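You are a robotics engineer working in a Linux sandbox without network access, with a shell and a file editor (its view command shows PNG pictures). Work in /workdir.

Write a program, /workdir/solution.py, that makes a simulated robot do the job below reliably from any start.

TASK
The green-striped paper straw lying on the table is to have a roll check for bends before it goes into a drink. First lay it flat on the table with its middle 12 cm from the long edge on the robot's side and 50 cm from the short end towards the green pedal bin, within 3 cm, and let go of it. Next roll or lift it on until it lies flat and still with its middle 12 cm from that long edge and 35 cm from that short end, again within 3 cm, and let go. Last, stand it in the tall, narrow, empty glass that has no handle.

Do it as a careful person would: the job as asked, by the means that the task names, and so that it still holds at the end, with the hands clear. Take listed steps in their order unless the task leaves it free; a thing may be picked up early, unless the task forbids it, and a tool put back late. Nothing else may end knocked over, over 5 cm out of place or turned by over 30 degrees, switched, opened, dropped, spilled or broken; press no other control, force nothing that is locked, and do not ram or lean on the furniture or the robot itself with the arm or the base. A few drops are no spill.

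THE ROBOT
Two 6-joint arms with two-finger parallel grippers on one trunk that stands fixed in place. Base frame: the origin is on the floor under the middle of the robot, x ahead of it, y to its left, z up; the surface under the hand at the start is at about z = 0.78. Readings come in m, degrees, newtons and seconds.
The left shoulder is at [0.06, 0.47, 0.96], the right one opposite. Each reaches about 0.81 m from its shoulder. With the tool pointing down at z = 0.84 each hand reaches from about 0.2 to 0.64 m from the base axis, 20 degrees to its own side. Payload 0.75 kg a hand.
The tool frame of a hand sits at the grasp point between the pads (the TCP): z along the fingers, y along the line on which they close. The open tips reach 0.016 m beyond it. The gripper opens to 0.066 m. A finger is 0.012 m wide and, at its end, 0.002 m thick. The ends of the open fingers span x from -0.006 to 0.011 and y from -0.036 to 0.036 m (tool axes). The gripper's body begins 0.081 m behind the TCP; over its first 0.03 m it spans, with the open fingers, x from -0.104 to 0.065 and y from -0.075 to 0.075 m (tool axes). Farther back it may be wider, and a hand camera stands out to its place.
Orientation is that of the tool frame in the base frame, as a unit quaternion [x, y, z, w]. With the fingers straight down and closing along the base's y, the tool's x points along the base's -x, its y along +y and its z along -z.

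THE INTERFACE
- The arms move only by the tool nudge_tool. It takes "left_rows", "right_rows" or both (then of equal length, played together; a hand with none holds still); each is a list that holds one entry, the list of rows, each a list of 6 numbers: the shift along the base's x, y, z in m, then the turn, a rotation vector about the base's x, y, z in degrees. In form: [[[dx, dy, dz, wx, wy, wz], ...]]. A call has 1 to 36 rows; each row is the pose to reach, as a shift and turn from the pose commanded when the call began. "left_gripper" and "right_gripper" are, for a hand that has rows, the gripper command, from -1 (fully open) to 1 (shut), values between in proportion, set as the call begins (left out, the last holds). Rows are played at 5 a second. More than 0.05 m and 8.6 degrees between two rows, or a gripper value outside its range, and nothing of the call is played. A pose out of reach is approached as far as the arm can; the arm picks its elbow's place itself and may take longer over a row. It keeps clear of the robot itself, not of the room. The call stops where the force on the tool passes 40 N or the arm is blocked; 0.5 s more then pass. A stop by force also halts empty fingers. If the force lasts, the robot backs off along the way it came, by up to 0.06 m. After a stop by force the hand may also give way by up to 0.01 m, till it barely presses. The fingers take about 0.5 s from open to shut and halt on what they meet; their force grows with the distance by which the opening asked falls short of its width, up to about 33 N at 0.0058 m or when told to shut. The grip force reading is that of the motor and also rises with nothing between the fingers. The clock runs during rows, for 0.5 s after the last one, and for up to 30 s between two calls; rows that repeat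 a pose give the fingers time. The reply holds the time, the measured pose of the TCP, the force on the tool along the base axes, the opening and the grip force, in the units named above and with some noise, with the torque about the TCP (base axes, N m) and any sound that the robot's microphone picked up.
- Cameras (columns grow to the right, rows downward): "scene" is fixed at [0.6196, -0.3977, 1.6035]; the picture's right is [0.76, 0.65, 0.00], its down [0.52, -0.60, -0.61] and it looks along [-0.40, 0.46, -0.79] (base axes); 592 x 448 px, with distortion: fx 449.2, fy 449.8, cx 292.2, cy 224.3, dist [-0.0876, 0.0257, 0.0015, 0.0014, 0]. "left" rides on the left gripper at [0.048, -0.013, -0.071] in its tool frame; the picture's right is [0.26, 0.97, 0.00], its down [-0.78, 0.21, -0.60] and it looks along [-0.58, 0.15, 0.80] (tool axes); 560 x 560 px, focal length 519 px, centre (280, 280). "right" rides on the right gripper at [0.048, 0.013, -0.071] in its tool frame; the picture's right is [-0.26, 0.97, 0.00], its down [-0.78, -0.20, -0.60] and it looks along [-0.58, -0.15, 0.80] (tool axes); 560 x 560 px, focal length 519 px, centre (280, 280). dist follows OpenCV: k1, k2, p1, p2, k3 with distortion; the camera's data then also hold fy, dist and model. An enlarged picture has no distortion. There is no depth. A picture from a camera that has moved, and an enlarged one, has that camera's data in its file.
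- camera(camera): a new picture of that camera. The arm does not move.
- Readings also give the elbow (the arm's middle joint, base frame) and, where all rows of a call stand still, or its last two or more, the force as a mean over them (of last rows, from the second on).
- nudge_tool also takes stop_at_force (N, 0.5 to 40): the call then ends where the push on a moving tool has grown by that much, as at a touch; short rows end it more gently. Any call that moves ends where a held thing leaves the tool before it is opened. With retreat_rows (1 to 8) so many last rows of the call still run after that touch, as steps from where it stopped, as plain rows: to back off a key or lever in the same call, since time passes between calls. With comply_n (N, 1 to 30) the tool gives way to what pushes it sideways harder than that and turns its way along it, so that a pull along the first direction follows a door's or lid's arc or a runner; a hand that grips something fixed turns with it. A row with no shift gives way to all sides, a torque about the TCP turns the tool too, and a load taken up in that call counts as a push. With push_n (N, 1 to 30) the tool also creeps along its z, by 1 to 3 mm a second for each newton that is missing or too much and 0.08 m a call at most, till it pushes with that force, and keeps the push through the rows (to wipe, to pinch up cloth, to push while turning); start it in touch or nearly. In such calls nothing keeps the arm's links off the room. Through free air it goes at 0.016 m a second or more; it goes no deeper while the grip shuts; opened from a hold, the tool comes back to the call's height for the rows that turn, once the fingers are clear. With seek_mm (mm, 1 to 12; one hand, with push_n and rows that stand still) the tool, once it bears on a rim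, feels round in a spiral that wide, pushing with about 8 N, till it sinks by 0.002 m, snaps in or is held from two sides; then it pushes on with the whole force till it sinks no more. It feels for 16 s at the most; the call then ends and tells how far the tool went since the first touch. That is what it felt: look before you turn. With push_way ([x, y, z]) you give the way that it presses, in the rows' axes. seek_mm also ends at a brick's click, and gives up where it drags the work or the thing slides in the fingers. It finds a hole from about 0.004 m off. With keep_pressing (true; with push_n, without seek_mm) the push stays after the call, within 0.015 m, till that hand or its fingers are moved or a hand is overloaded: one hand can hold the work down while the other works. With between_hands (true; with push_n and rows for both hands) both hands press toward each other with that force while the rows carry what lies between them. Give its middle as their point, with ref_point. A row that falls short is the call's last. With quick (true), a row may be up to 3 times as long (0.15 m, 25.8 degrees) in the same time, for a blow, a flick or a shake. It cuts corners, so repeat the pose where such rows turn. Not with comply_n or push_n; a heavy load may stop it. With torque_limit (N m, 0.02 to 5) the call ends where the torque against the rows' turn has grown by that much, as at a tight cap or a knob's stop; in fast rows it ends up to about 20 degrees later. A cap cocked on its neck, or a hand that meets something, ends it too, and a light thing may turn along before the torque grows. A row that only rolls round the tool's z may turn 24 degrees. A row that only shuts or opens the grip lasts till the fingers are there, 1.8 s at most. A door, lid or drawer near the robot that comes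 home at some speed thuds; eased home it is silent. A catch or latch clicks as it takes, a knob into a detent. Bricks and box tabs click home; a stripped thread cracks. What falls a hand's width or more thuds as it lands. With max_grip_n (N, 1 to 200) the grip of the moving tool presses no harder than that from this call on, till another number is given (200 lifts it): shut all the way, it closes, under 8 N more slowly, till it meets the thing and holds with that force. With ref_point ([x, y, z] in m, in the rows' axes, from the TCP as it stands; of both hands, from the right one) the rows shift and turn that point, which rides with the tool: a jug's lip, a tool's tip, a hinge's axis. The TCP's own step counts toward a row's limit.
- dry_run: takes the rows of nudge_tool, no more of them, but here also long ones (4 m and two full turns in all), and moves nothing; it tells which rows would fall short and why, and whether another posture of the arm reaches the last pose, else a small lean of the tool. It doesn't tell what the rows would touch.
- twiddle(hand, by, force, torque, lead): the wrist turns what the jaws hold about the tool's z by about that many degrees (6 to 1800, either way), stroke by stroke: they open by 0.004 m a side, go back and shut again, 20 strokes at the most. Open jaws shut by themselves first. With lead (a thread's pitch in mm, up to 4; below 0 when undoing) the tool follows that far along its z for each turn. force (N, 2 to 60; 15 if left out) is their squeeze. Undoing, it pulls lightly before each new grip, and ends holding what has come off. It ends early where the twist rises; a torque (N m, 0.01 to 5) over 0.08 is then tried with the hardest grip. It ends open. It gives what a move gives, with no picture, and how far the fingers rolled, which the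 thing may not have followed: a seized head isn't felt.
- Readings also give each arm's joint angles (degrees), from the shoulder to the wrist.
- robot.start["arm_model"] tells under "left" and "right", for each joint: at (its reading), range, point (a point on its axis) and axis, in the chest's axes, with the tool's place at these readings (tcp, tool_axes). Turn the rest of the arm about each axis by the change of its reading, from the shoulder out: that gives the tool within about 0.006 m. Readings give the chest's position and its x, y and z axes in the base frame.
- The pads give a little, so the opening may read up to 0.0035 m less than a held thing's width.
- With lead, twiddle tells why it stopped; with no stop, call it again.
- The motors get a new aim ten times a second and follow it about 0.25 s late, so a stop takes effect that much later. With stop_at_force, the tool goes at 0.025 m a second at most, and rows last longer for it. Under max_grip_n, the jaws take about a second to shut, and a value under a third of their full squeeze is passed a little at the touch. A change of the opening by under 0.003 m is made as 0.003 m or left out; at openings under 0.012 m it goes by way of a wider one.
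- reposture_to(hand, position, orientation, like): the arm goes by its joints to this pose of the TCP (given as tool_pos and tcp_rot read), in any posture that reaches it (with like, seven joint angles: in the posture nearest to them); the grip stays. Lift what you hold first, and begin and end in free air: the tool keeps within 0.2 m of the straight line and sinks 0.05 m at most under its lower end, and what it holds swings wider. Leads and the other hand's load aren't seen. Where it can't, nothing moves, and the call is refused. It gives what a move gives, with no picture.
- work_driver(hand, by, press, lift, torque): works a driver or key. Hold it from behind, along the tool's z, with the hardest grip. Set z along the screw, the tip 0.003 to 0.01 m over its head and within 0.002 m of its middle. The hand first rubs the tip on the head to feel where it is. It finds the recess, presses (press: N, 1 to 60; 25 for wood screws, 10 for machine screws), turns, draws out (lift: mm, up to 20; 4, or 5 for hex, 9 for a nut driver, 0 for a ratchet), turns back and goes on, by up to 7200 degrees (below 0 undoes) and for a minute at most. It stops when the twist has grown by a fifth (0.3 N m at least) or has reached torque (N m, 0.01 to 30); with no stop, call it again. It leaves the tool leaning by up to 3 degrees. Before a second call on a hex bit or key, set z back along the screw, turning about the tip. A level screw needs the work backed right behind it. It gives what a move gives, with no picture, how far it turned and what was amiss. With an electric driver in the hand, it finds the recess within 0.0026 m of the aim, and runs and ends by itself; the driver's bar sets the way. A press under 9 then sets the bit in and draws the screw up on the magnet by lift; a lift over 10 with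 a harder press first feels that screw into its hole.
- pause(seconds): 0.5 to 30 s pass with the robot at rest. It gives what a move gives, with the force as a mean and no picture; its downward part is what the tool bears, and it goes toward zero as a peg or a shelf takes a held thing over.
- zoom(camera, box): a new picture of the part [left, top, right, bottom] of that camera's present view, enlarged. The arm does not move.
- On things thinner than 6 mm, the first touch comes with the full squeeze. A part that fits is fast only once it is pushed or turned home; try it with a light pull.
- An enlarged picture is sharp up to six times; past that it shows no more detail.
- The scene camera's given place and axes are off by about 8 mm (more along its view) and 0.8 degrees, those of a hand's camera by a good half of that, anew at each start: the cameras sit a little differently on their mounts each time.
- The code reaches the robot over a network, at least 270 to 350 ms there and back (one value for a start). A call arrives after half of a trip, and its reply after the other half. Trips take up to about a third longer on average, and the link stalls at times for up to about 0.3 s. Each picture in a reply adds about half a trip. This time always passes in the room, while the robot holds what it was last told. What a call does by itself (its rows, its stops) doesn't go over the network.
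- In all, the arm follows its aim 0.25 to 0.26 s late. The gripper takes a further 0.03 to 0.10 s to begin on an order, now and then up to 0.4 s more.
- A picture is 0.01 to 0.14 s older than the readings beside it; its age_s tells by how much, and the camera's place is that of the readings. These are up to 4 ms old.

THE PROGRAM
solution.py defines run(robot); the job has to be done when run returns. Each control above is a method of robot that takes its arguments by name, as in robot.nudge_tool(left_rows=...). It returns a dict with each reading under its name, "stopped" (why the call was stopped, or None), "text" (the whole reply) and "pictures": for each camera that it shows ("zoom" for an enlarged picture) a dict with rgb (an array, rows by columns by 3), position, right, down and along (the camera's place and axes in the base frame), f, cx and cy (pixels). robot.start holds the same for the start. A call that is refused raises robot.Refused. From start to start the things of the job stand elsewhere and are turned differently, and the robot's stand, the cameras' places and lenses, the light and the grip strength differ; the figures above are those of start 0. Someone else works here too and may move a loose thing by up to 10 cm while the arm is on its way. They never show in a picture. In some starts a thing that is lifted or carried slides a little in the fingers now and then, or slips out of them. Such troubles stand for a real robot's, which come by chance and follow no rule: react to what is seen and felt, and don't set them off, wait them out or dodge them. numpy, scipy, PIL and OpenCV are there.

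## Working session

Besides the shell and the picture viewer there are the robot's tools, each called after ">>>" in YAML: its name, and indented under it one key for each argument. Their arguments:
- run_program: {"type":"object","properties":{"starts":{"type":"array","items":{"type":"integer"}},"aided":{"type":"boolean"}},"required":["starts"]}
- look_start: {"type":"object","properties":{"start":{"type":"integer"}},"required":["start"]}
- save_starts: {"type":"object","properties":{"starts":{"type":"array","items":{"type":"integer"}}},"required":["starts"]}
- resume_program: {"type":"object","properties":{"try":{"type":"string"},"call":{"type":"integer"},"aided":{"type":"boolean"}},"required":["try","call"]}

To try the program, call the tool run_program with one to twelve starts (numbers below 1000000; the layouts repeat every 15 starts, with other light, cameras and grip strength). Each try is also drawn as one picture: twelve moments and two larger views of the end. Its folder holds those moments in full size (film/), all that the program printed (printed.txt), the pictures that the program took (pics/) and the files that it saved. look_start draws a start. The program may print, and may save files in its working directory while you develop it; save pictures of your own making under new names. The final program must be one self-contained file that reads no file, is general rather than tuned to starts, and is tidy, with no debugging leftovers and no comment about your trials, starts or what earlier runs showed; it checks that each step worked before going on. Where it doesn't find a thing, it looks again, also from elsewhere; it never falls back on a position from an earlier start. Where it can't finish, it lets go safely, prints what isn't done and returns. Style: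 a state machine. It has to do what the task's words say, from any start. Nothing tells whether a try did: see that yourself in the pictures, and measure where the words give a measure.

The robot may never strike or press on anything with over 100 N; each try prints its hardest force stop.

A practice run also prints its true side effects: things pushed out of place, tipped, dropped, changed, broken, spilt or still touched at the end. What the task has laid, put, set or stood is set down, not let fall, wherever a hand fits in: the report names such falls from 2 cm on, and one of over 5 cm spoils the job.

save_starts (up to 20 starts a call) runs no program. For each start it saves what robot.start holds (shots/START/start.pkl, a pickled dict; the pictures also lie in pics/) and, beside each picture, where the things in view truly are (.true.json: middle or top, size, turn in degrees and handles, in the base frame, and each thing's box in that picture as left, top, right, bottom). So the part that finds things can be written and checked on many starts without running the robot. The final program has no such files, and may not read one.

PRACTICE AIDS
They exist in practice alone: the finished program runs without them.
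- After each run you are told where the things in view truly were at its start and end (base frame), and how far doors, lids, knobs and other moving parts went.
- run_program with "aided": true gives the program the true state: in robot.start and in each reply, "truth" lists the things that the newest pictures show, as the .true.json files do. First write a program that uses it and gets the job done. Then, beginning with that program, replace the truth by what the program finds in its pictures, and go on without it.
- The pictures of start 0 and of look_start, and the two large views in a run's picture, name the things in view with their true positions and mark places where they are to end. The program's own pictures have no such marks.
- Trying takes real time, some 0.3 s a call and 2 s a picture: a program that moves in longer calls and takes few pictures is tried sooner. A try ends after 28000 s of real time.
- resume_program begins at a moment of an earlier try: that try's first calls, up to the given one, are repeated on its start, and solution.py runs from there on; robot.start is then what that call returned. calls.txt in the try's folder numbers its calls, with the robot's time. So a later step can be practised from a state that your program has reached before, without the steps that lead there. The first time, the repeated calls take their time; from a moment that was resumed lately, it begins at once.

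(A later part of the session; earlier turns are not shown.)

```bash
        heading = pick[3] + wrap(bearing(straw.way) - bearing(self.straw.way))
        pick = holding(straw.middle, heading, pick[4], self.plan.offset)
        arm.move(backed(pick, 0.025), gently=True)
        arm.settle(backed(pick, 0.02), 0.005)
        if not self.is_between_fingers(arm, straw) or not arm.touch_down(pick):
            print("The fingers did not come down beside the straw.")
            return State.RECOVER
        arm.grip(0)
        self.held = (straw.ends - arm.position) @ arm.axes
        self.held[:, 1] = 0
        if arm.holds_straw:
            arm.move(shifted(arm.pose, CARRY_HEIGHT * UP), gently=True)
            arm.settle(shifted(pick, CARRY_HEIGHT * UP), 0.012)
        if not arm.holds_straw:
            print("The straw was missed.")
            return State.RECOVER
        return State.STAND if self.plan.target is None else State.LAY

    def is_between_fingers(self, arm, straw):
        sightings = sightings_in([self.eyes.take(arm.side)])
        if not sightings:
            return False
        ends = sightings[0].picture.at_height(sightings[0].pixels, STRAW_Z)
        return abs(np.cross(unit(ends[1] - ends[0]), arm.pinch - ends[0])[2]) < PICK_OPENING / 2 - 0.008

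    def see_held(self, pictures, doubt):
        """Where the held straw is now; it may have slid or swung in the fingers."""
        arm = self.plan.arm
        guess = arm.position + self.held @ arm.axes.T
        straw = fit_straw(sightings_in(pictures), guess, doubt, arm.pinch)
        if straw.misfit > 0.008:
            return Straw(guess, straw.misfit, doubt)
        self.held = (straw.ends - arm.position) @ arm.axes
        return straw

    def must_hold(self):
        if not self.plan.arm.holds_straw:
            raise Hindered("the straw has slipped out of the fingers")

    def lay(self):
        """Carry the straw low over the table, bring its middle over the target and set it down."""
        arm, target = self.plan.arm, self.plan.target
        self.expected = target
        arm.follow(self.plan.way, gently=True)
        self.must_hold()
        other = next(a for a in self.arms if a is not arm)
        straw = self.see_held([self.eyes.scene(target, 0.16), *self.eyes.hands(other)], 0.02)
        down = shifted(self.plan.way[-1], -CARRY_HEIGHT * UP)
        down[:2] = arm.position[:2] + (target - straw.middle)[:2]
        arm.settle(shifted(down, 0.015 * UP), 0.005)
        self.must_hold()
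        if not arm.touch_down(down):
            raise Hindered("something is in the way under the straw")
        self.released = arm.holds_straw
        self.let_go(arm)
        return State.LOOK

    def let_go(self, arm):
        arm.grip(PICK_OPENING)
        arm.move(backed(arm.pose, HOVER), gently=True)

    def stand(self):
        """Turn the straw upright over the glass, aim it with two cameras, lower it to the bottom and let go."""
        arm = self.plan.arm
        other = next(a for a in self.arms if a is not arm)
        arm.follow(self.plan.way, gently=True)
        self.must_hold()
        self.expected = self.rim - GLASS_HEIGHT / 3 * UP
        pictures = []
        for pose in self.planner.viewpoints(other, arm)[:3]:
            other.travel(pose)
            pictures = self.eyes.hands(other) + pictures
            straw = self.see_straw_and_rim(pictures)
            if straw.doubt < 0.006:
                break
        else:
            raise Hindered("the held straw can't be made out")
        for height in (RIM_Z + 0.025, RIM_Z - 0.03):
            for _ in range(4):
                self.lower_to(height)
                straw = self.see_straw_and_rim(self.eyes.hands(other))
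                low = min(straw.ends, key=lambda end: end[2])
                if np.linalg.norm((low - self.rim)[:2]) < (0.008 if height > RIM_Z else 0.018):
                    break
                if height < RIM_Z:
                    raise Hindered("the straw has missed the glass")
            else:
                raise Hindered("the straw can't be brought over the glass")
        self.lower_to(TABLE_Z + GLASS_FOOT + 0.02)
        self.lower_to(TABLE_Z + GLASS_FOOT + 0.003)
        self.let_go(arm)
        return State.LOOK

    def see_straw_and_rim(self, pictures):
        arm = self.plan.arm
        pictures = [self.eyes.scene((arm.pinch + 2 * self.rim) / 3, 0.17), *pictures]
        rim = find_rim(pictures[:2], self.rim, 0.14)
        if rim is None:
            raise Hindered("the glass is not to be seen")
        self.rim = rim
        return self.see_held(pictures, 0.015)

    def lower_to(self, height):
        """Bring the straw upright, with its lower end at a height and its part below the rim on the glass's axis."""
        arm = self.plan.arm
        low, high = sorted(self.held, key=lambda end: (arm.axes @ end)[2])
        goal = arm.pose
        lean = arm.axes @ (high - low)
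        goal[4] += np.clip(np.degrees(np.arctan2(lean @ level(goal[3]), lean[2])), -20, 20)
        share = max(RIM_Z - height, 0) / 2 / STRAW_LENGTH
        goal[:2] = (self.rim - axes_of(goal) @ (low + share * (high - low)))[:2]
        goal[2] = height - (axes_of(goal) @ low)[2]
        if np.linalg.norm((goal[:3] - arm.position)[:2]) > 0.015:
            arm.move(np.array([*goal[:2], max(goal[2], arm.position[2]), *goal[3:]]), gently=True)
        arm.move(goal, gently=True)
        arm.settle(goal, 0.005)
        self.must_hold()

    def recover(self):
        """Set down what is held, and get the hands up."""
        for arm in self.arms:
            arm.reading = self.robot.pause(seconds=0.5)
            if arm.position[2] < TRAVEL_Z - 0.03 and not arm.holds_straw:
                self.let_go(arm)
        return State.LOOK if self.table else State.SURVEY

    def give_up(self):
        print("Not done:", "; ".join(STEPS[self.step:]))
        return State.END


def run(robot):
    Job(robot).run()
EOF
cat > dev/build.sh <<'EOF'
cd /workdir; cat dev/p_head.py dev/p_vision.py dev/p_find.py dev/p_arm.py dev/p_plan.py dev/p_job.py > solution.py
if [ "$1" = dbg ]; then cat dev/p_dbg.py >> solution.py; fi
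EOF
cat > dev/t7.py <<'EOF'
import sys,time; sys.path.insert(0,'/workdir/dev'); sys.path.insert(0,'/workdir')
from util import *
from solution import *
def mk(d):
    p=Picture.__new__(Picture); p.__dict__.update(d); return p
out=pickle.load(open('/tmp/cal.pkl','rb'))
class R: start=start(0)
arms=[Arm(R,s) for s in('left','right')]
for a in arms: print(a.strain(a.watch),[a.strain(np.array(p,float)).round(2) for S in SURVEYS for p in S[a.side]])
for s in range(15):
    T=truth(s); ex,ey=T['edge']; table=Table((level(0.),ex),(level(90.),ey))
    rim=np.array([*T['tall glass']['centre'][:2],RIM_Z])
    vox=np.stack([grid(CLUTTER_LOW, CLUTTER_HIGH, VOXEL, z) for z in np.arange(CLUTTER_LOW[2], CLUTTER_HIGH[2], VOXEL)], axis=2)
    fl=table.point(.389,.568); tb=table.point(.395,.76)
    th=((np.linalg.norm((vox-fl)[...,:2],axis=-1)<.08)&(vox[...,2]<.955))|((np.abs(vox-tb)[...,:2]<[.09,.125]).all(-1)&(vox[...,2]<.845))
    pl=Planner(arms,table,rim,distance_transform_edt(~th)*VOXEL)
    st=Straw(np.array(T['paper straw']['centre'])+np.array([[0,-.0985,0],[0,.0985,0]])); o=[]; t=time.time()
    for step in range(3):
        p=pl.plan(st,step)
        if p is None: o.append('NONE'); break
        w=np.vstack([p.pick,p.way]); pts=w[:,None,:3]+np.vstack([FINGERS,HOUSING])@np.swapaxes(axes_of(w),-1,-2)
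        o.append(f"{p.arm.side[0]} a{p.offset*1e3:.0f} t{p.pick[4]:.0f} h{p.pick[3]:.0f}>{p.way[-1,3]:.0f} s{p.arm.strain(w).max():.2f} g{pl.from_glass(pts).min()*1e3:.0f} c{pl.from_clutter(pts).min()*1e3:.0f}"+('' if p.target is None or np.allclose(p.target,pl.spot(min(step,1))) else ' RELAY'))
        if p.target is not None: st=Straw(p.target+level(p.way[-1,3])*np.array([[-.0985],[.0985]]))
    print(s,' | '.join(o),'%.1fs'%(time.time()-t))
EOF
sh dev/build.sh; python3 dev/t7.py
```

```text
0.0 [np.float64(0.17), np.float64(0.25), np.float64(0.04), np.float64(0.0)]
0.0 [np.float64(0.33), np.float64(0.2), np.float64(0.0), np.float64(0.0), np.float64(0.25), np.float64(0.33)]
0 l a-72 t0 h270>255 s0.74 g41 c26 | l a-60 t-20 h75>60 s0.24 g73 c69 | r a-72 t10 h60>120 s0.57 g37 c109 2.2s
1 l a0 t0 h270>270 s0.00 g145 c65 | l a72 t10 h-90>-30 s0.20 g68 c116 | r a72 t10 h-30>-60 s0.57 g66 c225 0.8s
2 l a0 t10 h270>285 s0.04 g162 c69 | r a-30 t10 h105>90 s0.22 g48 c124 | r a-72 t-10 h90>105 s0.57 g116 c134 0.8s
3 l a-30 t0 h90>75 s0.00 g194 c50 | l a60 t20 h255>345 s0.26 g78 c88 | r a-72 t0 h165>105 s0.76 g93 c239 1.2s
4 l a0 t0 h270>270 s0.00 g150 c120 | r a30 t10 h90>0 s0.09 g53 c130 | r a-72 t0 h180>105 s0.38 g75 c256 0.9s
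5 l a0 t-10 h90>60 s0.07 g131 c100 | r a72 t20 h60>15 s0.19 g44 c181 | r a-72 t0 h195>-30 s0.99 g48 c251 0.9s
6 l a60 t20 h270>255 s0.42 g200 c29 | r a72 t10 h75>-15 s0.28 g32 c165 | r a-72 t-10 h165>105 s0.80 g43 c252 1.3s
7 l a0 t0 h270>270 s0.00 g142 c80 | l a72 t10 h-90>-30 s0.20 g69 c116 | r a72 t10 h-30>-60 s0.58 g68 c225 0.8s
8 l a0 t0 h270>300 s0.00 g85 c48 | r a-72 t-10 h-60>0 s0.25 g23 c102 | r a-72 t-10 h0>-15 s0.57 g23 c112 0.9s
9 l a30 t10 h270>270 s0.00 g113 c72 | l a72 t20 h-90>-75 s0.17 g46 c112 | r a-72 t0 h105>105 s0.57 g49 c164 0.9s
10 l a60 t10 h270>270 s0.62 g117 c7 | l a72 t20 h-90>-75 s0.17 g42 c112 | r a-72 t0 h105>105 s0.57 g45 c164 2.7s
11 l a0 t0 h270>270 s0.05 g170 c120 | l a72 t10 h-90>-30 s0.20 g90 c116 | r a72 t10 h-30>-60 s0.57 g88 c225 0.9s
12 l a30 t10 h270>270 s0.00 g204 c61 | l a72 t20 h-90>-45 s0.17 g128 c112 | r a-72 t-10 h135>105 s0.57 g146 c206 1.1s
13 l a-30 t-10 h90>75 s0.22 g187 c47 | r a60 t20 h75>0 s0.07 g58 c169 | r a-72 t-10 h180>-45 s0.68 g83 c238 1.2s
14 l a-60 t-10 h90>90 s0.03 g216 c22 | l a72 t20 h270>315 s0.19 g39 c112 | r a-72 t-10 h135>120 s0.57 g52 c206 1.1s
```

```bash
cd /workdir; cat dev/build.sh; wc -l dev/p_*.py solution.py; cat dev/p_head.py; cat dev/p_vision.py
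```

```text
cd /workdir; cat dev/p_head.py dev/p_vision.py dev/p_find.py dev/p_arm.py dev/p_plan.py dev/p_job.py > solution.py
if [ "$1" = dbg ]; then cat dev/p_dbg.py >> solution.py; fi
   176 dev/p_arm.py
   269 dev/p_find.py
    75 dev/p_head.py
   330 dev/p_job.py
   184 dev/p_plan.py
   155 dev/p_vision.py
  1189 solution.py
  2378 total
"""Roll check of a paper straw: lay it on two marks of the table, then stand it in the tall glass.

The cameras are first brought into agreement on the table's grain. That gives the table's edges,
and from them the marks. Every pick is planned from fresh pictures and checked afterwards.
"""
import itertools
from dataclasses import dataclass
from enum import Enum, auto

import cv2
import numpy as np
from scipy.ndimage import distance_transform_edt, map_coordinates
from scipy.optimize import least_squares
from scipy.spatial.transform import Rotation

# The job. Marks are (from the near long edge, from the short end on the bin's side, the robot's right).
MARKS = ((0.12, 0.50), (0.12, 0.35))
TABLE_Z = 0.78
STRAW_LENGTH, STRAW_RADIUS = 0.197, 0.003
GLASS_RADIUS, GLASS_HEIGHT, GLASS_FOOT = 0.031, 0.15, 0.014
STRAW_Z, RIM_Z = TABLE_Z + STRAW_RADIUS, TABLE_Z + GLASS_HEIGHT

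# The robot.
FULL_OPENING = 0.066
TIP_REACH = 0.016
CAMERA_TO_TCP = 0.087
STAND_FRONT, STAND_TOP = 0.185, 0.835
MAX_ROWS = 36

# How the job is done.
PINCH = np.array([0.0025, 0.0, 0.013])    # where the straw lies between the pads, in tool axes
GRIP_FORCE = 7
PICK_OPENING = 0.044
HOVER = 0.07                              # back along the fingers, for a last look before a pick
CARRY_HEIGHT = 0.03
TRAVEL_Z = TABLE_Z + 0.25                 # clears the glass and the other things
RIM_CLEARANCE = 0.045                     # of the straw's lower end while it is aimed at the glass
MARK_TOLERANCE = 0.02

UP = np.array([0.0, 0.0, 1.0])


class Hindered(Exception):
    """A move could not be made, or was stopped."""


def level(degrees):
    a = np.radians(degrees)
    return np.stack([np.cos(a), np.sin(a), np.zeros_like(a)], axis=-1)


def bearing(v):
    return np.degrees(np.arctan2(v[..., 1], v[..., 0]))


def unit(v):
    return v / np.maximum(np.linalg.norm(v, axis=-1, keepdims=True), 1e-9)


def wrap(degrees):
    return (degrees + 180) % 360 - 180


def ramp(value, zero, one):
    return np.maximum((value - zero) / (one - zero), 0)


def angle_about(axis, a, b):
    return np.degrees(np.arctan2((np.cross(a, b) * axis).sum(-1), (a * b).sum(-1)))


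def blur(image, sigma):
    return cv2.GaussianBlur(image, (0, 0), sigma)


# ---------------------------------------------------------------- pictures

class Picture:
    """A picture with its camera. `place` and `axes` start as read and may be corrected later."""

    def __init__(self, data, camera):
        self.camera = camera
        self.rgb = np.asarray(data["rgb"], np.float32)
        self.size = np.array(self.rgb.shape[1::-1])
        self.read_place = self.place = np.array(data["position"], float)
        axes = np.array([data["right"], data["down"], data["along"]], float).T
        self.read_axes = self.axes = Rotation.from_matrix(axes).as_matrix()
        self.lens = np.array([[data["f"], 0, data["cx"]], [0, data.get("fy", data["f"]), data["cy"]], [0, 0, 1]])
        self.dist = np.array(data.get("dist", np.zeros(5)), float)

    def project(self, points):
        local = (np.asarray(points, float) - self.place) @ self.axes
        x, y = np.moveaxis(local[..., :2] / np.maximum(local[..., 2:], 1e-4), -1, 0)
        k1, k2, p1, p2, k3 = self.dist
        r = np.minimum(x * x + y * y, 2)
        radial = 1 + r * (k1 + r * (k2 + r * k3))
        bent = np.stack([x * radial + 2 * p1 * x * y + p2 * (r + 2 * x * x),
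                         y * radial + 2 * p2 * x * y + p1 * (r + 2 * y * y)], axis=-1)
        return bent * np.diag(self.lens)[:2] + self.lens[:2, 2]

    def contains(self, pixels, margin=1):
        return np.all((pixels >= margin) & (pixels <= self.size - 1 - margin), axis=-1)

    def rays(self, pixels):
        flat = cv2.undistortPoints(np.asarray(pixels, float).reshape(-1, 1, 2), self.lens, self.dist)[:, 0]
        return unit(np.column_stack([flat, np.ones(len(flat))]) @ self.axes.T)

    def at_height(self, pixels, z):
        return meet_level(self.place, self.rays(pixels), z)

    def pixel_size(self, point):
        return np.linalg.norm(point - self.place) / self.lens[0, 0]

    def from_above(self, image, cells, cell):
        """`image` (this picture's size) resampled on a level grid, and where the grid is in view."""
        pixels = self.project(cells)
        seen = self.contains(pixels)
        middle = cells[seen].mean(axis=0) if seen.any() else cells[0, 0]
        return sample(blur(image, max(0.3, 0.5 * cell / self.pixel_size(middle))), pixels), seen


def sample(image, pixels):
    pixels = np.clip(pixels, -1e4, 1e4).astype(np.float32)
    return cv2.remap(image, pixels[..., 0], pixels[..., 1], cv2.INTER_LINEAR, borderMode=cv2.BORDER_REPLICATE)


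def meet_level(origin, rays, z):
    return origin + rays * (z - origin[2]) / np.minimum(rays[:, 2:], -1e-3)


def grid(low, high, cell, z):
    x, y = np.meshgrid(np.arange(low[0], high[0], cell), np.arange(low[1], high[1], cell), indexing="ij")
    return np.stack([x, y, np.full_like(x, z)], axis=-1)


def nearest_to_rays(origins, rays, guess, doubt):
    """The point where the rays meet, drawn weakly to a guess that is good to `doubt` metres."""
    weight = np.eye(3) / np.square(doubt)
    total = weight @ guess
    for origin, ray in zip(origins, rays):
        across = (np.eye(3) - np.outer(ray, ray)) / 0.002 ** 2
        weight, total = weight + across, total + across @ origin
    return np.linalg.solve(weight, total)


# ---------------------------------------------------------------- camera calibration on the table's grain

CELL = 0.0015
TABLE_CELLS = grid((0.12, -0.65), (0.75, 0.55), CELL, TABLE_Z)


def grain(picture):
    """The table's fine texture seen from above, free of lighting; zero where it isn't seen."""
    light, seen = picture.from_above(np.log(picture.rgb.mean(axis=2) + 8), TABLE_CELLS, CELL)
    detail = blur(light, 1.0) - blur(light, 3.5)
    detail /= np.sqrt(blur(detail * detail, 5) + 0.004 ** 2)
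    return detail * (seen & (light > np.log(45)))


def match_grain(first, second, reach, half=20):
    """Pairs of table points that show the same texture in two grain maps."""
    padded, pairs = np.pad(second, reach), []
    for i, j in itertools.product(range(half, first.shape[0] - half, half), range(half, first.shape[1] - half, half)):
        window = np.s_[i - half:i + half, j - half:j + half]
        if np.mean(first[window] != 0) < 0.9 or np.mean(second[window] != 0) < 0.7:
            continue
        fit = cv2.matchTemplate(padded[i - half:i + half + 2 * reach, j - half:j + half + 2 * reach],
                                first[window], cv2.TM_CCORR_NORMED)
        _, best, _, (col, row) = cv2.minMaxLoc(fit)
        if best < 0.3 or not (0 < row < 2 * reach and 0 < col < 2 * reach):
            continue
        sides = np.array([fit[row - 1:row + 2:2, col], fit[row, col - 1:col + 2:2]])
        fine = 0.5 * (sides[:, 0] - sides[:, 1]) / np.minimum(sides.sum(axis=1) - 2 * best, -1e-6)
        fit[max(row - 4, 0):row + 5, max(col - 4, 0):col + 5] = 0
        if fit.max() < 0.85 * best:
            pairs.append([[i, j], np.array([i + row, j + col]) - reach + fine])
    if len(pairs) < 6:
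        return None
    pairs = np.array(pairs, np.float32).transpose(1, 0, 2).copy()
    agree = cv2.estimateAffine2D(*pairs, ransacReprojThreshold=1.5 + reach / 15)[1].ravel() > 0
    if agree.sum() < 6:
        return None
    return TABLE_CELLS[0, 0] + CELL * np.pad(pairs[:, agree], ((0, 0), (0, 0), (0, 1)))


def corrected(picture, error, mount):
    """The camera's place and axes for six errors, each in units of its usual size, and a mount's offset."""
    scene = picture.camera == "scene"
    turn = Rotation.from_rotvec(error[3:] * (0.6 if scene else 2.5), degrees=True).as_matrix()
    axes = turn @ picture.read_axes
    if scene:
        return picture.read_place + axes @ (error[:3] * [0.005, 0.005, 0.01]), axes
    tcp = picture.read_place + picture.read_axes[:, 2] * CAMERA_TO_TCP + error[:3] * 0.003
    return tcp - axes[:, 2] * CAMERA_TO_TCP + axes @ mount * 0.003, axes


def calibrate(pictures, known=None):
    """Correct the cameras so that they agree on the grain, among themselves and with a known grain map.

    Returns the pictures that could be tied in.
    """
    errors, ties = np.zeros(6 * len(pictures) + 6), []

    def on_table(cameras, k, points):
        return points if k is None else meet_level(cameras[k][0], points @ cameras[k][1].T, TABLE_Z)

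    def cameras_for(errors):
        *own, mounts = errors.reshape(-1, 6)
        return [corrected(p, error, mounts[:3] if p.camera == "left" else mounts[3:]) for p, error in zip(pictures, own)]

    def misfit(errors):
        cameras = cameras_for(errors)
        gaps = np.concatenate([(on_table(cameras, *a) - on_table(cameras, *b))[:, :2].ravel() for a, b in ties]) / 0.001
        return np.concatenate([errors, gaps / (1 + gaps ** 2) ** 0.25])

    for reach in (45, 10):
        maps = [(k, grain(picture)) for k, picture in enumerate(pictures)] + [(None, known)] * (known is not None)
        ties = []
        for (a, first), (b, second) in itertools.combinations(maps, 2):
            points = match_grain(first, second, reach)
            if points is not None:
                ties.append([(k, p if k is None else (p - pictures[k].place) @ pictures[k].axes)
                             for k, p in zip((a, b), points)])
        errors = least_squares(misfit, errors).x if ties else 0 * errors
        for picture, camera in zip(pictures, cameras_for(errors)):
            picture.place, picture.axes = camera
    tied = {k for tie in ties for k, _ in tie}
    return [picture for k, picture in enumerate(pictures) if k in tied]
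```

```bash
cd /workdir; cat dev/p_find.py
```

```text
# ---------------------------------------------------------------- the table's edges

def find_edge(pictures, grains, inwards):
    """The table's edge with the table towards bearing `inwards`, as (normal, offset), or None.

    The top ends where the pictures stop agreeing on its grain; a step in colour there pins it down.
    """
    def slope(image, degrees):
        way = level(degrees)
        return way[0] * np.gradient(image, axis=0) + way[1] * np.gradient(image, axis=1)

    along = np.array([slope(g, inwards + 90) * (g != 0) for g in grains])
    views = (along != 0).sum(axis=0)
    power = (along ** 2).sum(axis=0)
    agreed = (along.sum(axis=0) ** 2 - power) / np.maximum(views - 1, 1)
    steps = 0
    for picture, seen in zip(pictures, along != 0):
        change = slope(picture.from_above(np.log(picture.rgb + 8), TABLE_CELLS, CELL)[0], inwards)
        tint = change - change.mean(axis=2, keepdims=True)
        strength = np.abs(change.mean(axis=2)) + 4 * np.linalg.norm(tint, axis=2)
        steps = steps + strength / (strength + 0.08) * (cv2.dilate(seen.astype(np.uint8), np.ones((5, 5))) > 0)
    shared = cv2.dilate((views > 1).astype(np.uint8), np.ones((15, 15))) > 0
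    best, edge = 0.015, None
    for normal in level(inwards + np.arange(-8, 8.1, 0.25)):
        depth = TABLE_CELLS[shared] @ normal
        bins = np.round((depth - depth.min()) / CELL).astype(int)
        step, looks, common, total = (np.bincount(bins, m[shared]) for m in (steps, views, agreed, power))
        top = np.clip(common / (total + 3), 0, 0.35)
        onset = np.convolve(top, np.r_[np.ones(10), np.zeros(3), -np.ones(10)] / 10, "same")
        step /= np.convolve(looks, np.ones(9) / 9, "same") + 60
        score = (step - np.convolve(step, np.ones(21) / 21, "same")).clip(0) * onset.clip(0)
        if score.max() > best:
            best, edge = score.max(), (normal, depth.min() + CELL * score.argmax())
    return edge


class Table:
    """The table's top, measured from the near long edge and from the short end on the robot's right."""

    def __init__(self, long_edge, short_end):
        self.normals = np.array([long_edge[0], short_end[0]])
        self.offsets = np.array([long_edge[1], short_end[1]])

    def point(self, from_edge, from_end):
        return np.append(np.linalg.solve(self.normals[:, :2], self.offsets + [from_edge, from_end]), STRAW_Z)

    def measure(self, points):
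        return points @ self.normals.T - self.offsets


# ---------------------------------------------------------------- the glass

def rim_evidence(picture, cells, cell):
    """For each cell at rim height, how much of a thin dark ring of the rim's size is seen around it."""
    light, seen = picture.from_above(np.log(picture.rgb.mean(axis=2) + 8), cells, cell)
    light = blur(light, 0.001 / cell)
    margin = int((GLASS_RADIUS + 0.006) / cell)
    light, seen = np.pad(light, margin, mode="edge"), np.pad(seen, margin)

    def shifted(image, offset):
        i, j = margin + np.round(offset[:2] / cell).astype(int)
        return image[i:i + cells.shape[0], j:j + cells.shape[1]]

    total = 0
    for way in level(np.arange(0, 360, 10)):
        inner, ring, outer = (shifted(light, (GLASS_RADIUS - 0.0005 + d) * way) for d in (-0.0035, 0, 0.0035))
        total = total + np.clip((np.minimum(inner, outer) - ring) / 0.12, 0, 1) * shifted(seen, GLASS_RADIUS * way)
    return total / 36


def find_rim(pictures, middle, reach, needed=1):
    """The middle of the rim within `reach` of a point, if so many pictures show it there, else None.

    The ring is sought at the tall glass's height and width, so pictures from two sides agree on no
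    other vessel.
    """
    cell = 0.001
    cells = grid(middle[:2] - reach, middle[:2] + reach, cell, RIM_Z)
    maps = [rim_evidence(picture, cells, cell) for picture in pictures]
    votes = blur(sum(cv2.dilate(m, np.ones((9, 9))) ** 2 for m in maps), 2)
    i, j = np.unravel_index(votes.argmax(), votes.shape)
    near = np.s_[max(i - 12, 0):i + 13, max(j - 12, 0):j + 13]
    places, rays = [], []
    for picture, evidence in zip(pictures, maps):
        if evidence[near].max() > 0.45:
            places.append(picture.place)
            rays.append(unit(cells[near].reshape(-1, 3)[evidence[near].argmax()] - picture.place))
    return nearest_to_rays(places, rays, cells[i, j], [1, 1, 0.003]) if len(rays) >= needed else None


# ---------------------------------------------------------------- the straw

@dataclass
class Sighting:
    """The straw in one picture: the pixels at which it ends, and whether each is a true end."""
    picture: Picture
    pixels: np.ndarray
    whole: np.ndarray
    stripes: int


def stripe_chain(centres, first, second):
    """The evenly spaced run of stripes through two neighbouring ones; it bridges short gaps."""
    chain = [first, second]
    for _ in range(2):
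        pitch = np.linalg.norm(centres[chain[-1]] - centres[chain[-2]])
        while True:
            way = unit(centres[chain[-1]] - centres[chain[max(-len(chain), -8)]])
            offset = centres - centres[chain[-1]]
            ahead, aside = offset @ way / pitch, np.abs(offset @ [-way[1], way[0]]) / pitch
            fits = np.flatnonzero((ahead > 0.5) & (ahead < (5 if len(chain) > 3 else 1.5)) & (aside < 0.3))
            if not len(fits):
                break
            chain.append(fits[np.argmin(ahead[fits])])
            if 0.7 < ahead[chain[-1]] < 1.4:
                pitch *= (1 + ahead[chain[-1]]) / 2
        chain.reverse()
    return chain


def trace_straw(picture, rgb, centres):
    """Check that a run of green stripes has white between them, and follow it to its ends."""
    gaps = np.linalg.norm(np.diff(centres, axis=0), axis=1)
    regular = np.abs(np.log(gaps[1:] / gaps[:-1])) < 0.25
    stripe, between = (sample(rgb, p[None])[0] for p in (centres, (centres[1:] + centres[:-1]) / 2))
    white = (between[:, 0] > 1.25 * np.maximum(stripe[1:, 0], stripe[:-1, 0])) & (between.min(1) > 0.65 * between.max(1))
    if regular.sum() < 3 or regular.mean() < 0.5 or white.mean() < 0.65:
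        return None
    vx, vy, *middle = cv2.fitLine(centres.astype(np.float32), cv2.DIST_HUBER, 0, 0.01, 0.01).ravel()
    pixels, whole = [], []
    for run, spaces, whites in ((centres, gaps, between), (centres[::-1], gaps[::-1], between[::-1])):
        way = np.array([vx, vy]) * np.sign((run[0] - middle) @ [vx, vy])
        pitch = np.median(spaces[:3])
        trail = middle + ((run[0] - middle) @ way + np.linspace(0, 1.6, 17)[:, None] * pitch) * way
        colours = sample(rgb, trail[None])[0]
        paper = np.median(whites[:3].mean(axis=1))
        behind = colours[-4:].mean()
        on_straw = (greenness(colours) > 0.5 * greenness(colours[0])) | (colours.mean(axis=1) > (paper + behind) / 2)
        pixels.append(trail[max(np.flatnonzero(on_straw[:11]), default=0)])
        whole.append(picture.contains(trail[-1]) and behind > 0.25 * paper)
    return Sighting(picture, np.array(pixels), np.array(whole), len(centres))


def greenness(rgb):
    return (rgb[..., 1] - np.maximum(rgb[..., 0], rgb[..., 2])) / (rgb.mean(axis=-1) + 25)


def find_straw(picture):
    """The longest green-and-white striped line in a picture, or None."""
    rgb = blur(picture.rgb, 0.8)
    light = rgb.mean(axis=2) > 60
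    if light.any():
        rgb = rgb * (rgb[light].mean() / np.median(rgb[light], axis=0)) ** 0.5
    rgb = rgb.astype(np.float32)
    green = greenness(rgb)
    best = None
    for threshold in (0.07, 0.13, 0.22):
        _, _, stats, centres = cv2.connectedComponentsWithStats((green > threshold).astype(np.uint8), connectivity=4)
        area = stats[:, cv2.CC_STAT_AREA]
        centres, area = centres[(area > 3) & (area < 3000)], area[(area > 3) & (area < 3000)]
        used = set()
        for first in np.argsort(-area)[:300] if len(area) > 4 else ():
            distance = np.linalg.norm(centres - centres[first], axis=1)
            second = np.argsort(distance)[1]
            if first in used or distance[second] > 4 * np.sqrt(area[first]):
                continue
            chain = stripe_chain(centres, first, second)
            seen = trace_straw(picture, rgb, centres[chain]) if len(chain) > 4 else None
            if seen:
                used.update(chain)
                best = seen if best is None or seen.stripes > best.stripes else best
    return best


@dataclass
class Straw:
    ends: np.ndarray
    misfit: float = 0.0
    doubt: float = 0.0

    @property
    def middle(self):
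        return self.ends.mean(axis=0)

    @property
    def way(self):
        return unit(self.ends[1] - self.ends[0])


def fit_straw(sightings, guess, doubt, pinch=None):
    """The straw that best explains the sightings, given a guess at its ends and a point it is held by."""
    rays = [s.picture.rays(s.pixels) for s in sightings]

    def errors(ends):
        middle, way = ends.mean(axis=0), unit(ends[1] - ends[0])
        aside, beyond = [], []
        for seen, ray in zip(sightings, rays):
            start, slant = seen.picture.place - middle, ray @ way
            along = (start @ way - (ray @ start) * slant) / (1 - slant ** 2 + 1e-6)
            over = (along * np.sign(along - along.mean()) - STRAW_LENGTH / 2) * np.sqrt(1 - slant ** 2 + 1e-6) / 0.003
            aside.append(unit(np.cross(ray, way)) @ start / 0.002)
            beyond.append(np.where(over > 0, over, seen.whole * over / np.sqrt(1 + over ** 2 / 9)))
        return np.ravel(aside), np.ravel(beyond)

    def misfit(flat):
        ends = flat.reshape(2, 3)
        span = ends[1] - ends[0]
        held = [] if pinch is None else np.cross(pinch - ends[0], unit(span)) / 0.004
        return np.concatenate([*errors(ends), held, ((ends - guess) / doubt).ravel(),
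                               [(np.linalg.norm(span) - STRAW_LENGTH) / 0.001]])

    fit = least_squares(misfit, np.ravel(guess), x_scale=0.01)
    ends = fit.x.reshape(2, 3)
    aside, beyond = errors(ends)
    spread = np.sqrt(np.diag(np.linalg.inv(fit.jac.T @ fit.jac)).max())
    return Straw(ends, max(np.abs(aside).max(initial=0) * 0.002, beyond.max(initial=0) * 0.003), spread)


def lying_straw(sightings, guess=None):
    """The straw on the understanding that it lies flat on the table."""
    doubt = 0.02
    if guess is None:
        best = max(sightings, key=lambda s: s.stripes)
        order = np.argsort(~best.whole)
        start, towards = best.picture.at_height(best.pixels[order], STRAW_Z)
        guess, doubt = np.array([start, start + STRAW_LENGTH * unit(towards - start)]), 0.1
    return fit_straw(sightings, guess, [doubt, doubt, 0.0005])


# ---------------------------------------------------------------- other things on the table

VOXEL = 0.01
CLUTTER_LOW, CLUTTER_HIGH = np.array([0.15, -0.6, TABLE_Z]), np.array([0.85, 0.65, TABLE_Z + 0.3])


def clutter_distance(pictures, table):
    """For each voxel, how far it is from things that stand on the table.

    A voxel may be filled if some picture shows a colour there that isn't the table's, and none
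    looks through it at the table. Dark parts, such as the arms, tell nothing either way.
    """
    voxels = np.stack([grid(CLUTTER_LOW, CLUTTER_HIGH, VOXEL, z)
                       for z in np.arange(CLUTTER_LOW[2], CLUTTER_HIGH[2], VOXEL)], axis=2)
    flat = voxels.reshape(len(voxels), -1, 3)
    strip = np.array([[table.point(u, v) for u in np.arange(0.02, 0.26, 0.02)] for v in np.arange(0.05, 0.9, 0.02)])
    filled, empty = np.zeros((2, *flat.shape[:2]), bool)
    for picture in pictures:
        colour = np.log(blur(picture.rgb, 1.0) + 8)
        on_strip = picture.project(strip)
        plain = sample(colour, on_strip)[picture.contains(on_strip)]
        if len(plain) < 20:
            continue
        colour -= np.median(plain[plain.mean(axis=1) >= np.median(plain.mean(axis=1))], axis=0)
        light, tint = colour.mean(axis=2), np.ptp(colour, axis=2)
        disc = np.ones((int(0.011 / picture.pixel_size(strip.mean(axis=(0, 1)))) | 1,) * 2)
        foreign = cv2.morphologyEx(((tint > 0.35) | (light > 0.35)).astype(np.uint8), cv2.MORPH_OPEN, disc)
        foreign = cv2.dilate(foreign, disc).astype(np.float32)
        pixels = picture.project(flat)
        below = meet_level(picture.place, (flat - picture.place).reshape(-1, 3), TABLE_Z).reshape(flat.shape)
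        tells = picture.contains(pixels) & (table.measure(below).min(axis=-1) > 0.015)
        marked = sample(foreign, pixels) > 0
        filled |= tells & marked
        empty |= tells & ~marked & (sample(light, pixels) > -0.8)
    heights = voxels[..., 2] - TABLE_Z
    things = (filled & ~empty).reshape(heights.shape) & (heights > 0.025) & (heights < 0.185)
    things = np.logical_or.accumulate(things[..., ::-1], axis=2)[..., ::-1]
    return distance_transform_edt(~things) * VOXEL if things.any() else np.ones(things.shape)
```

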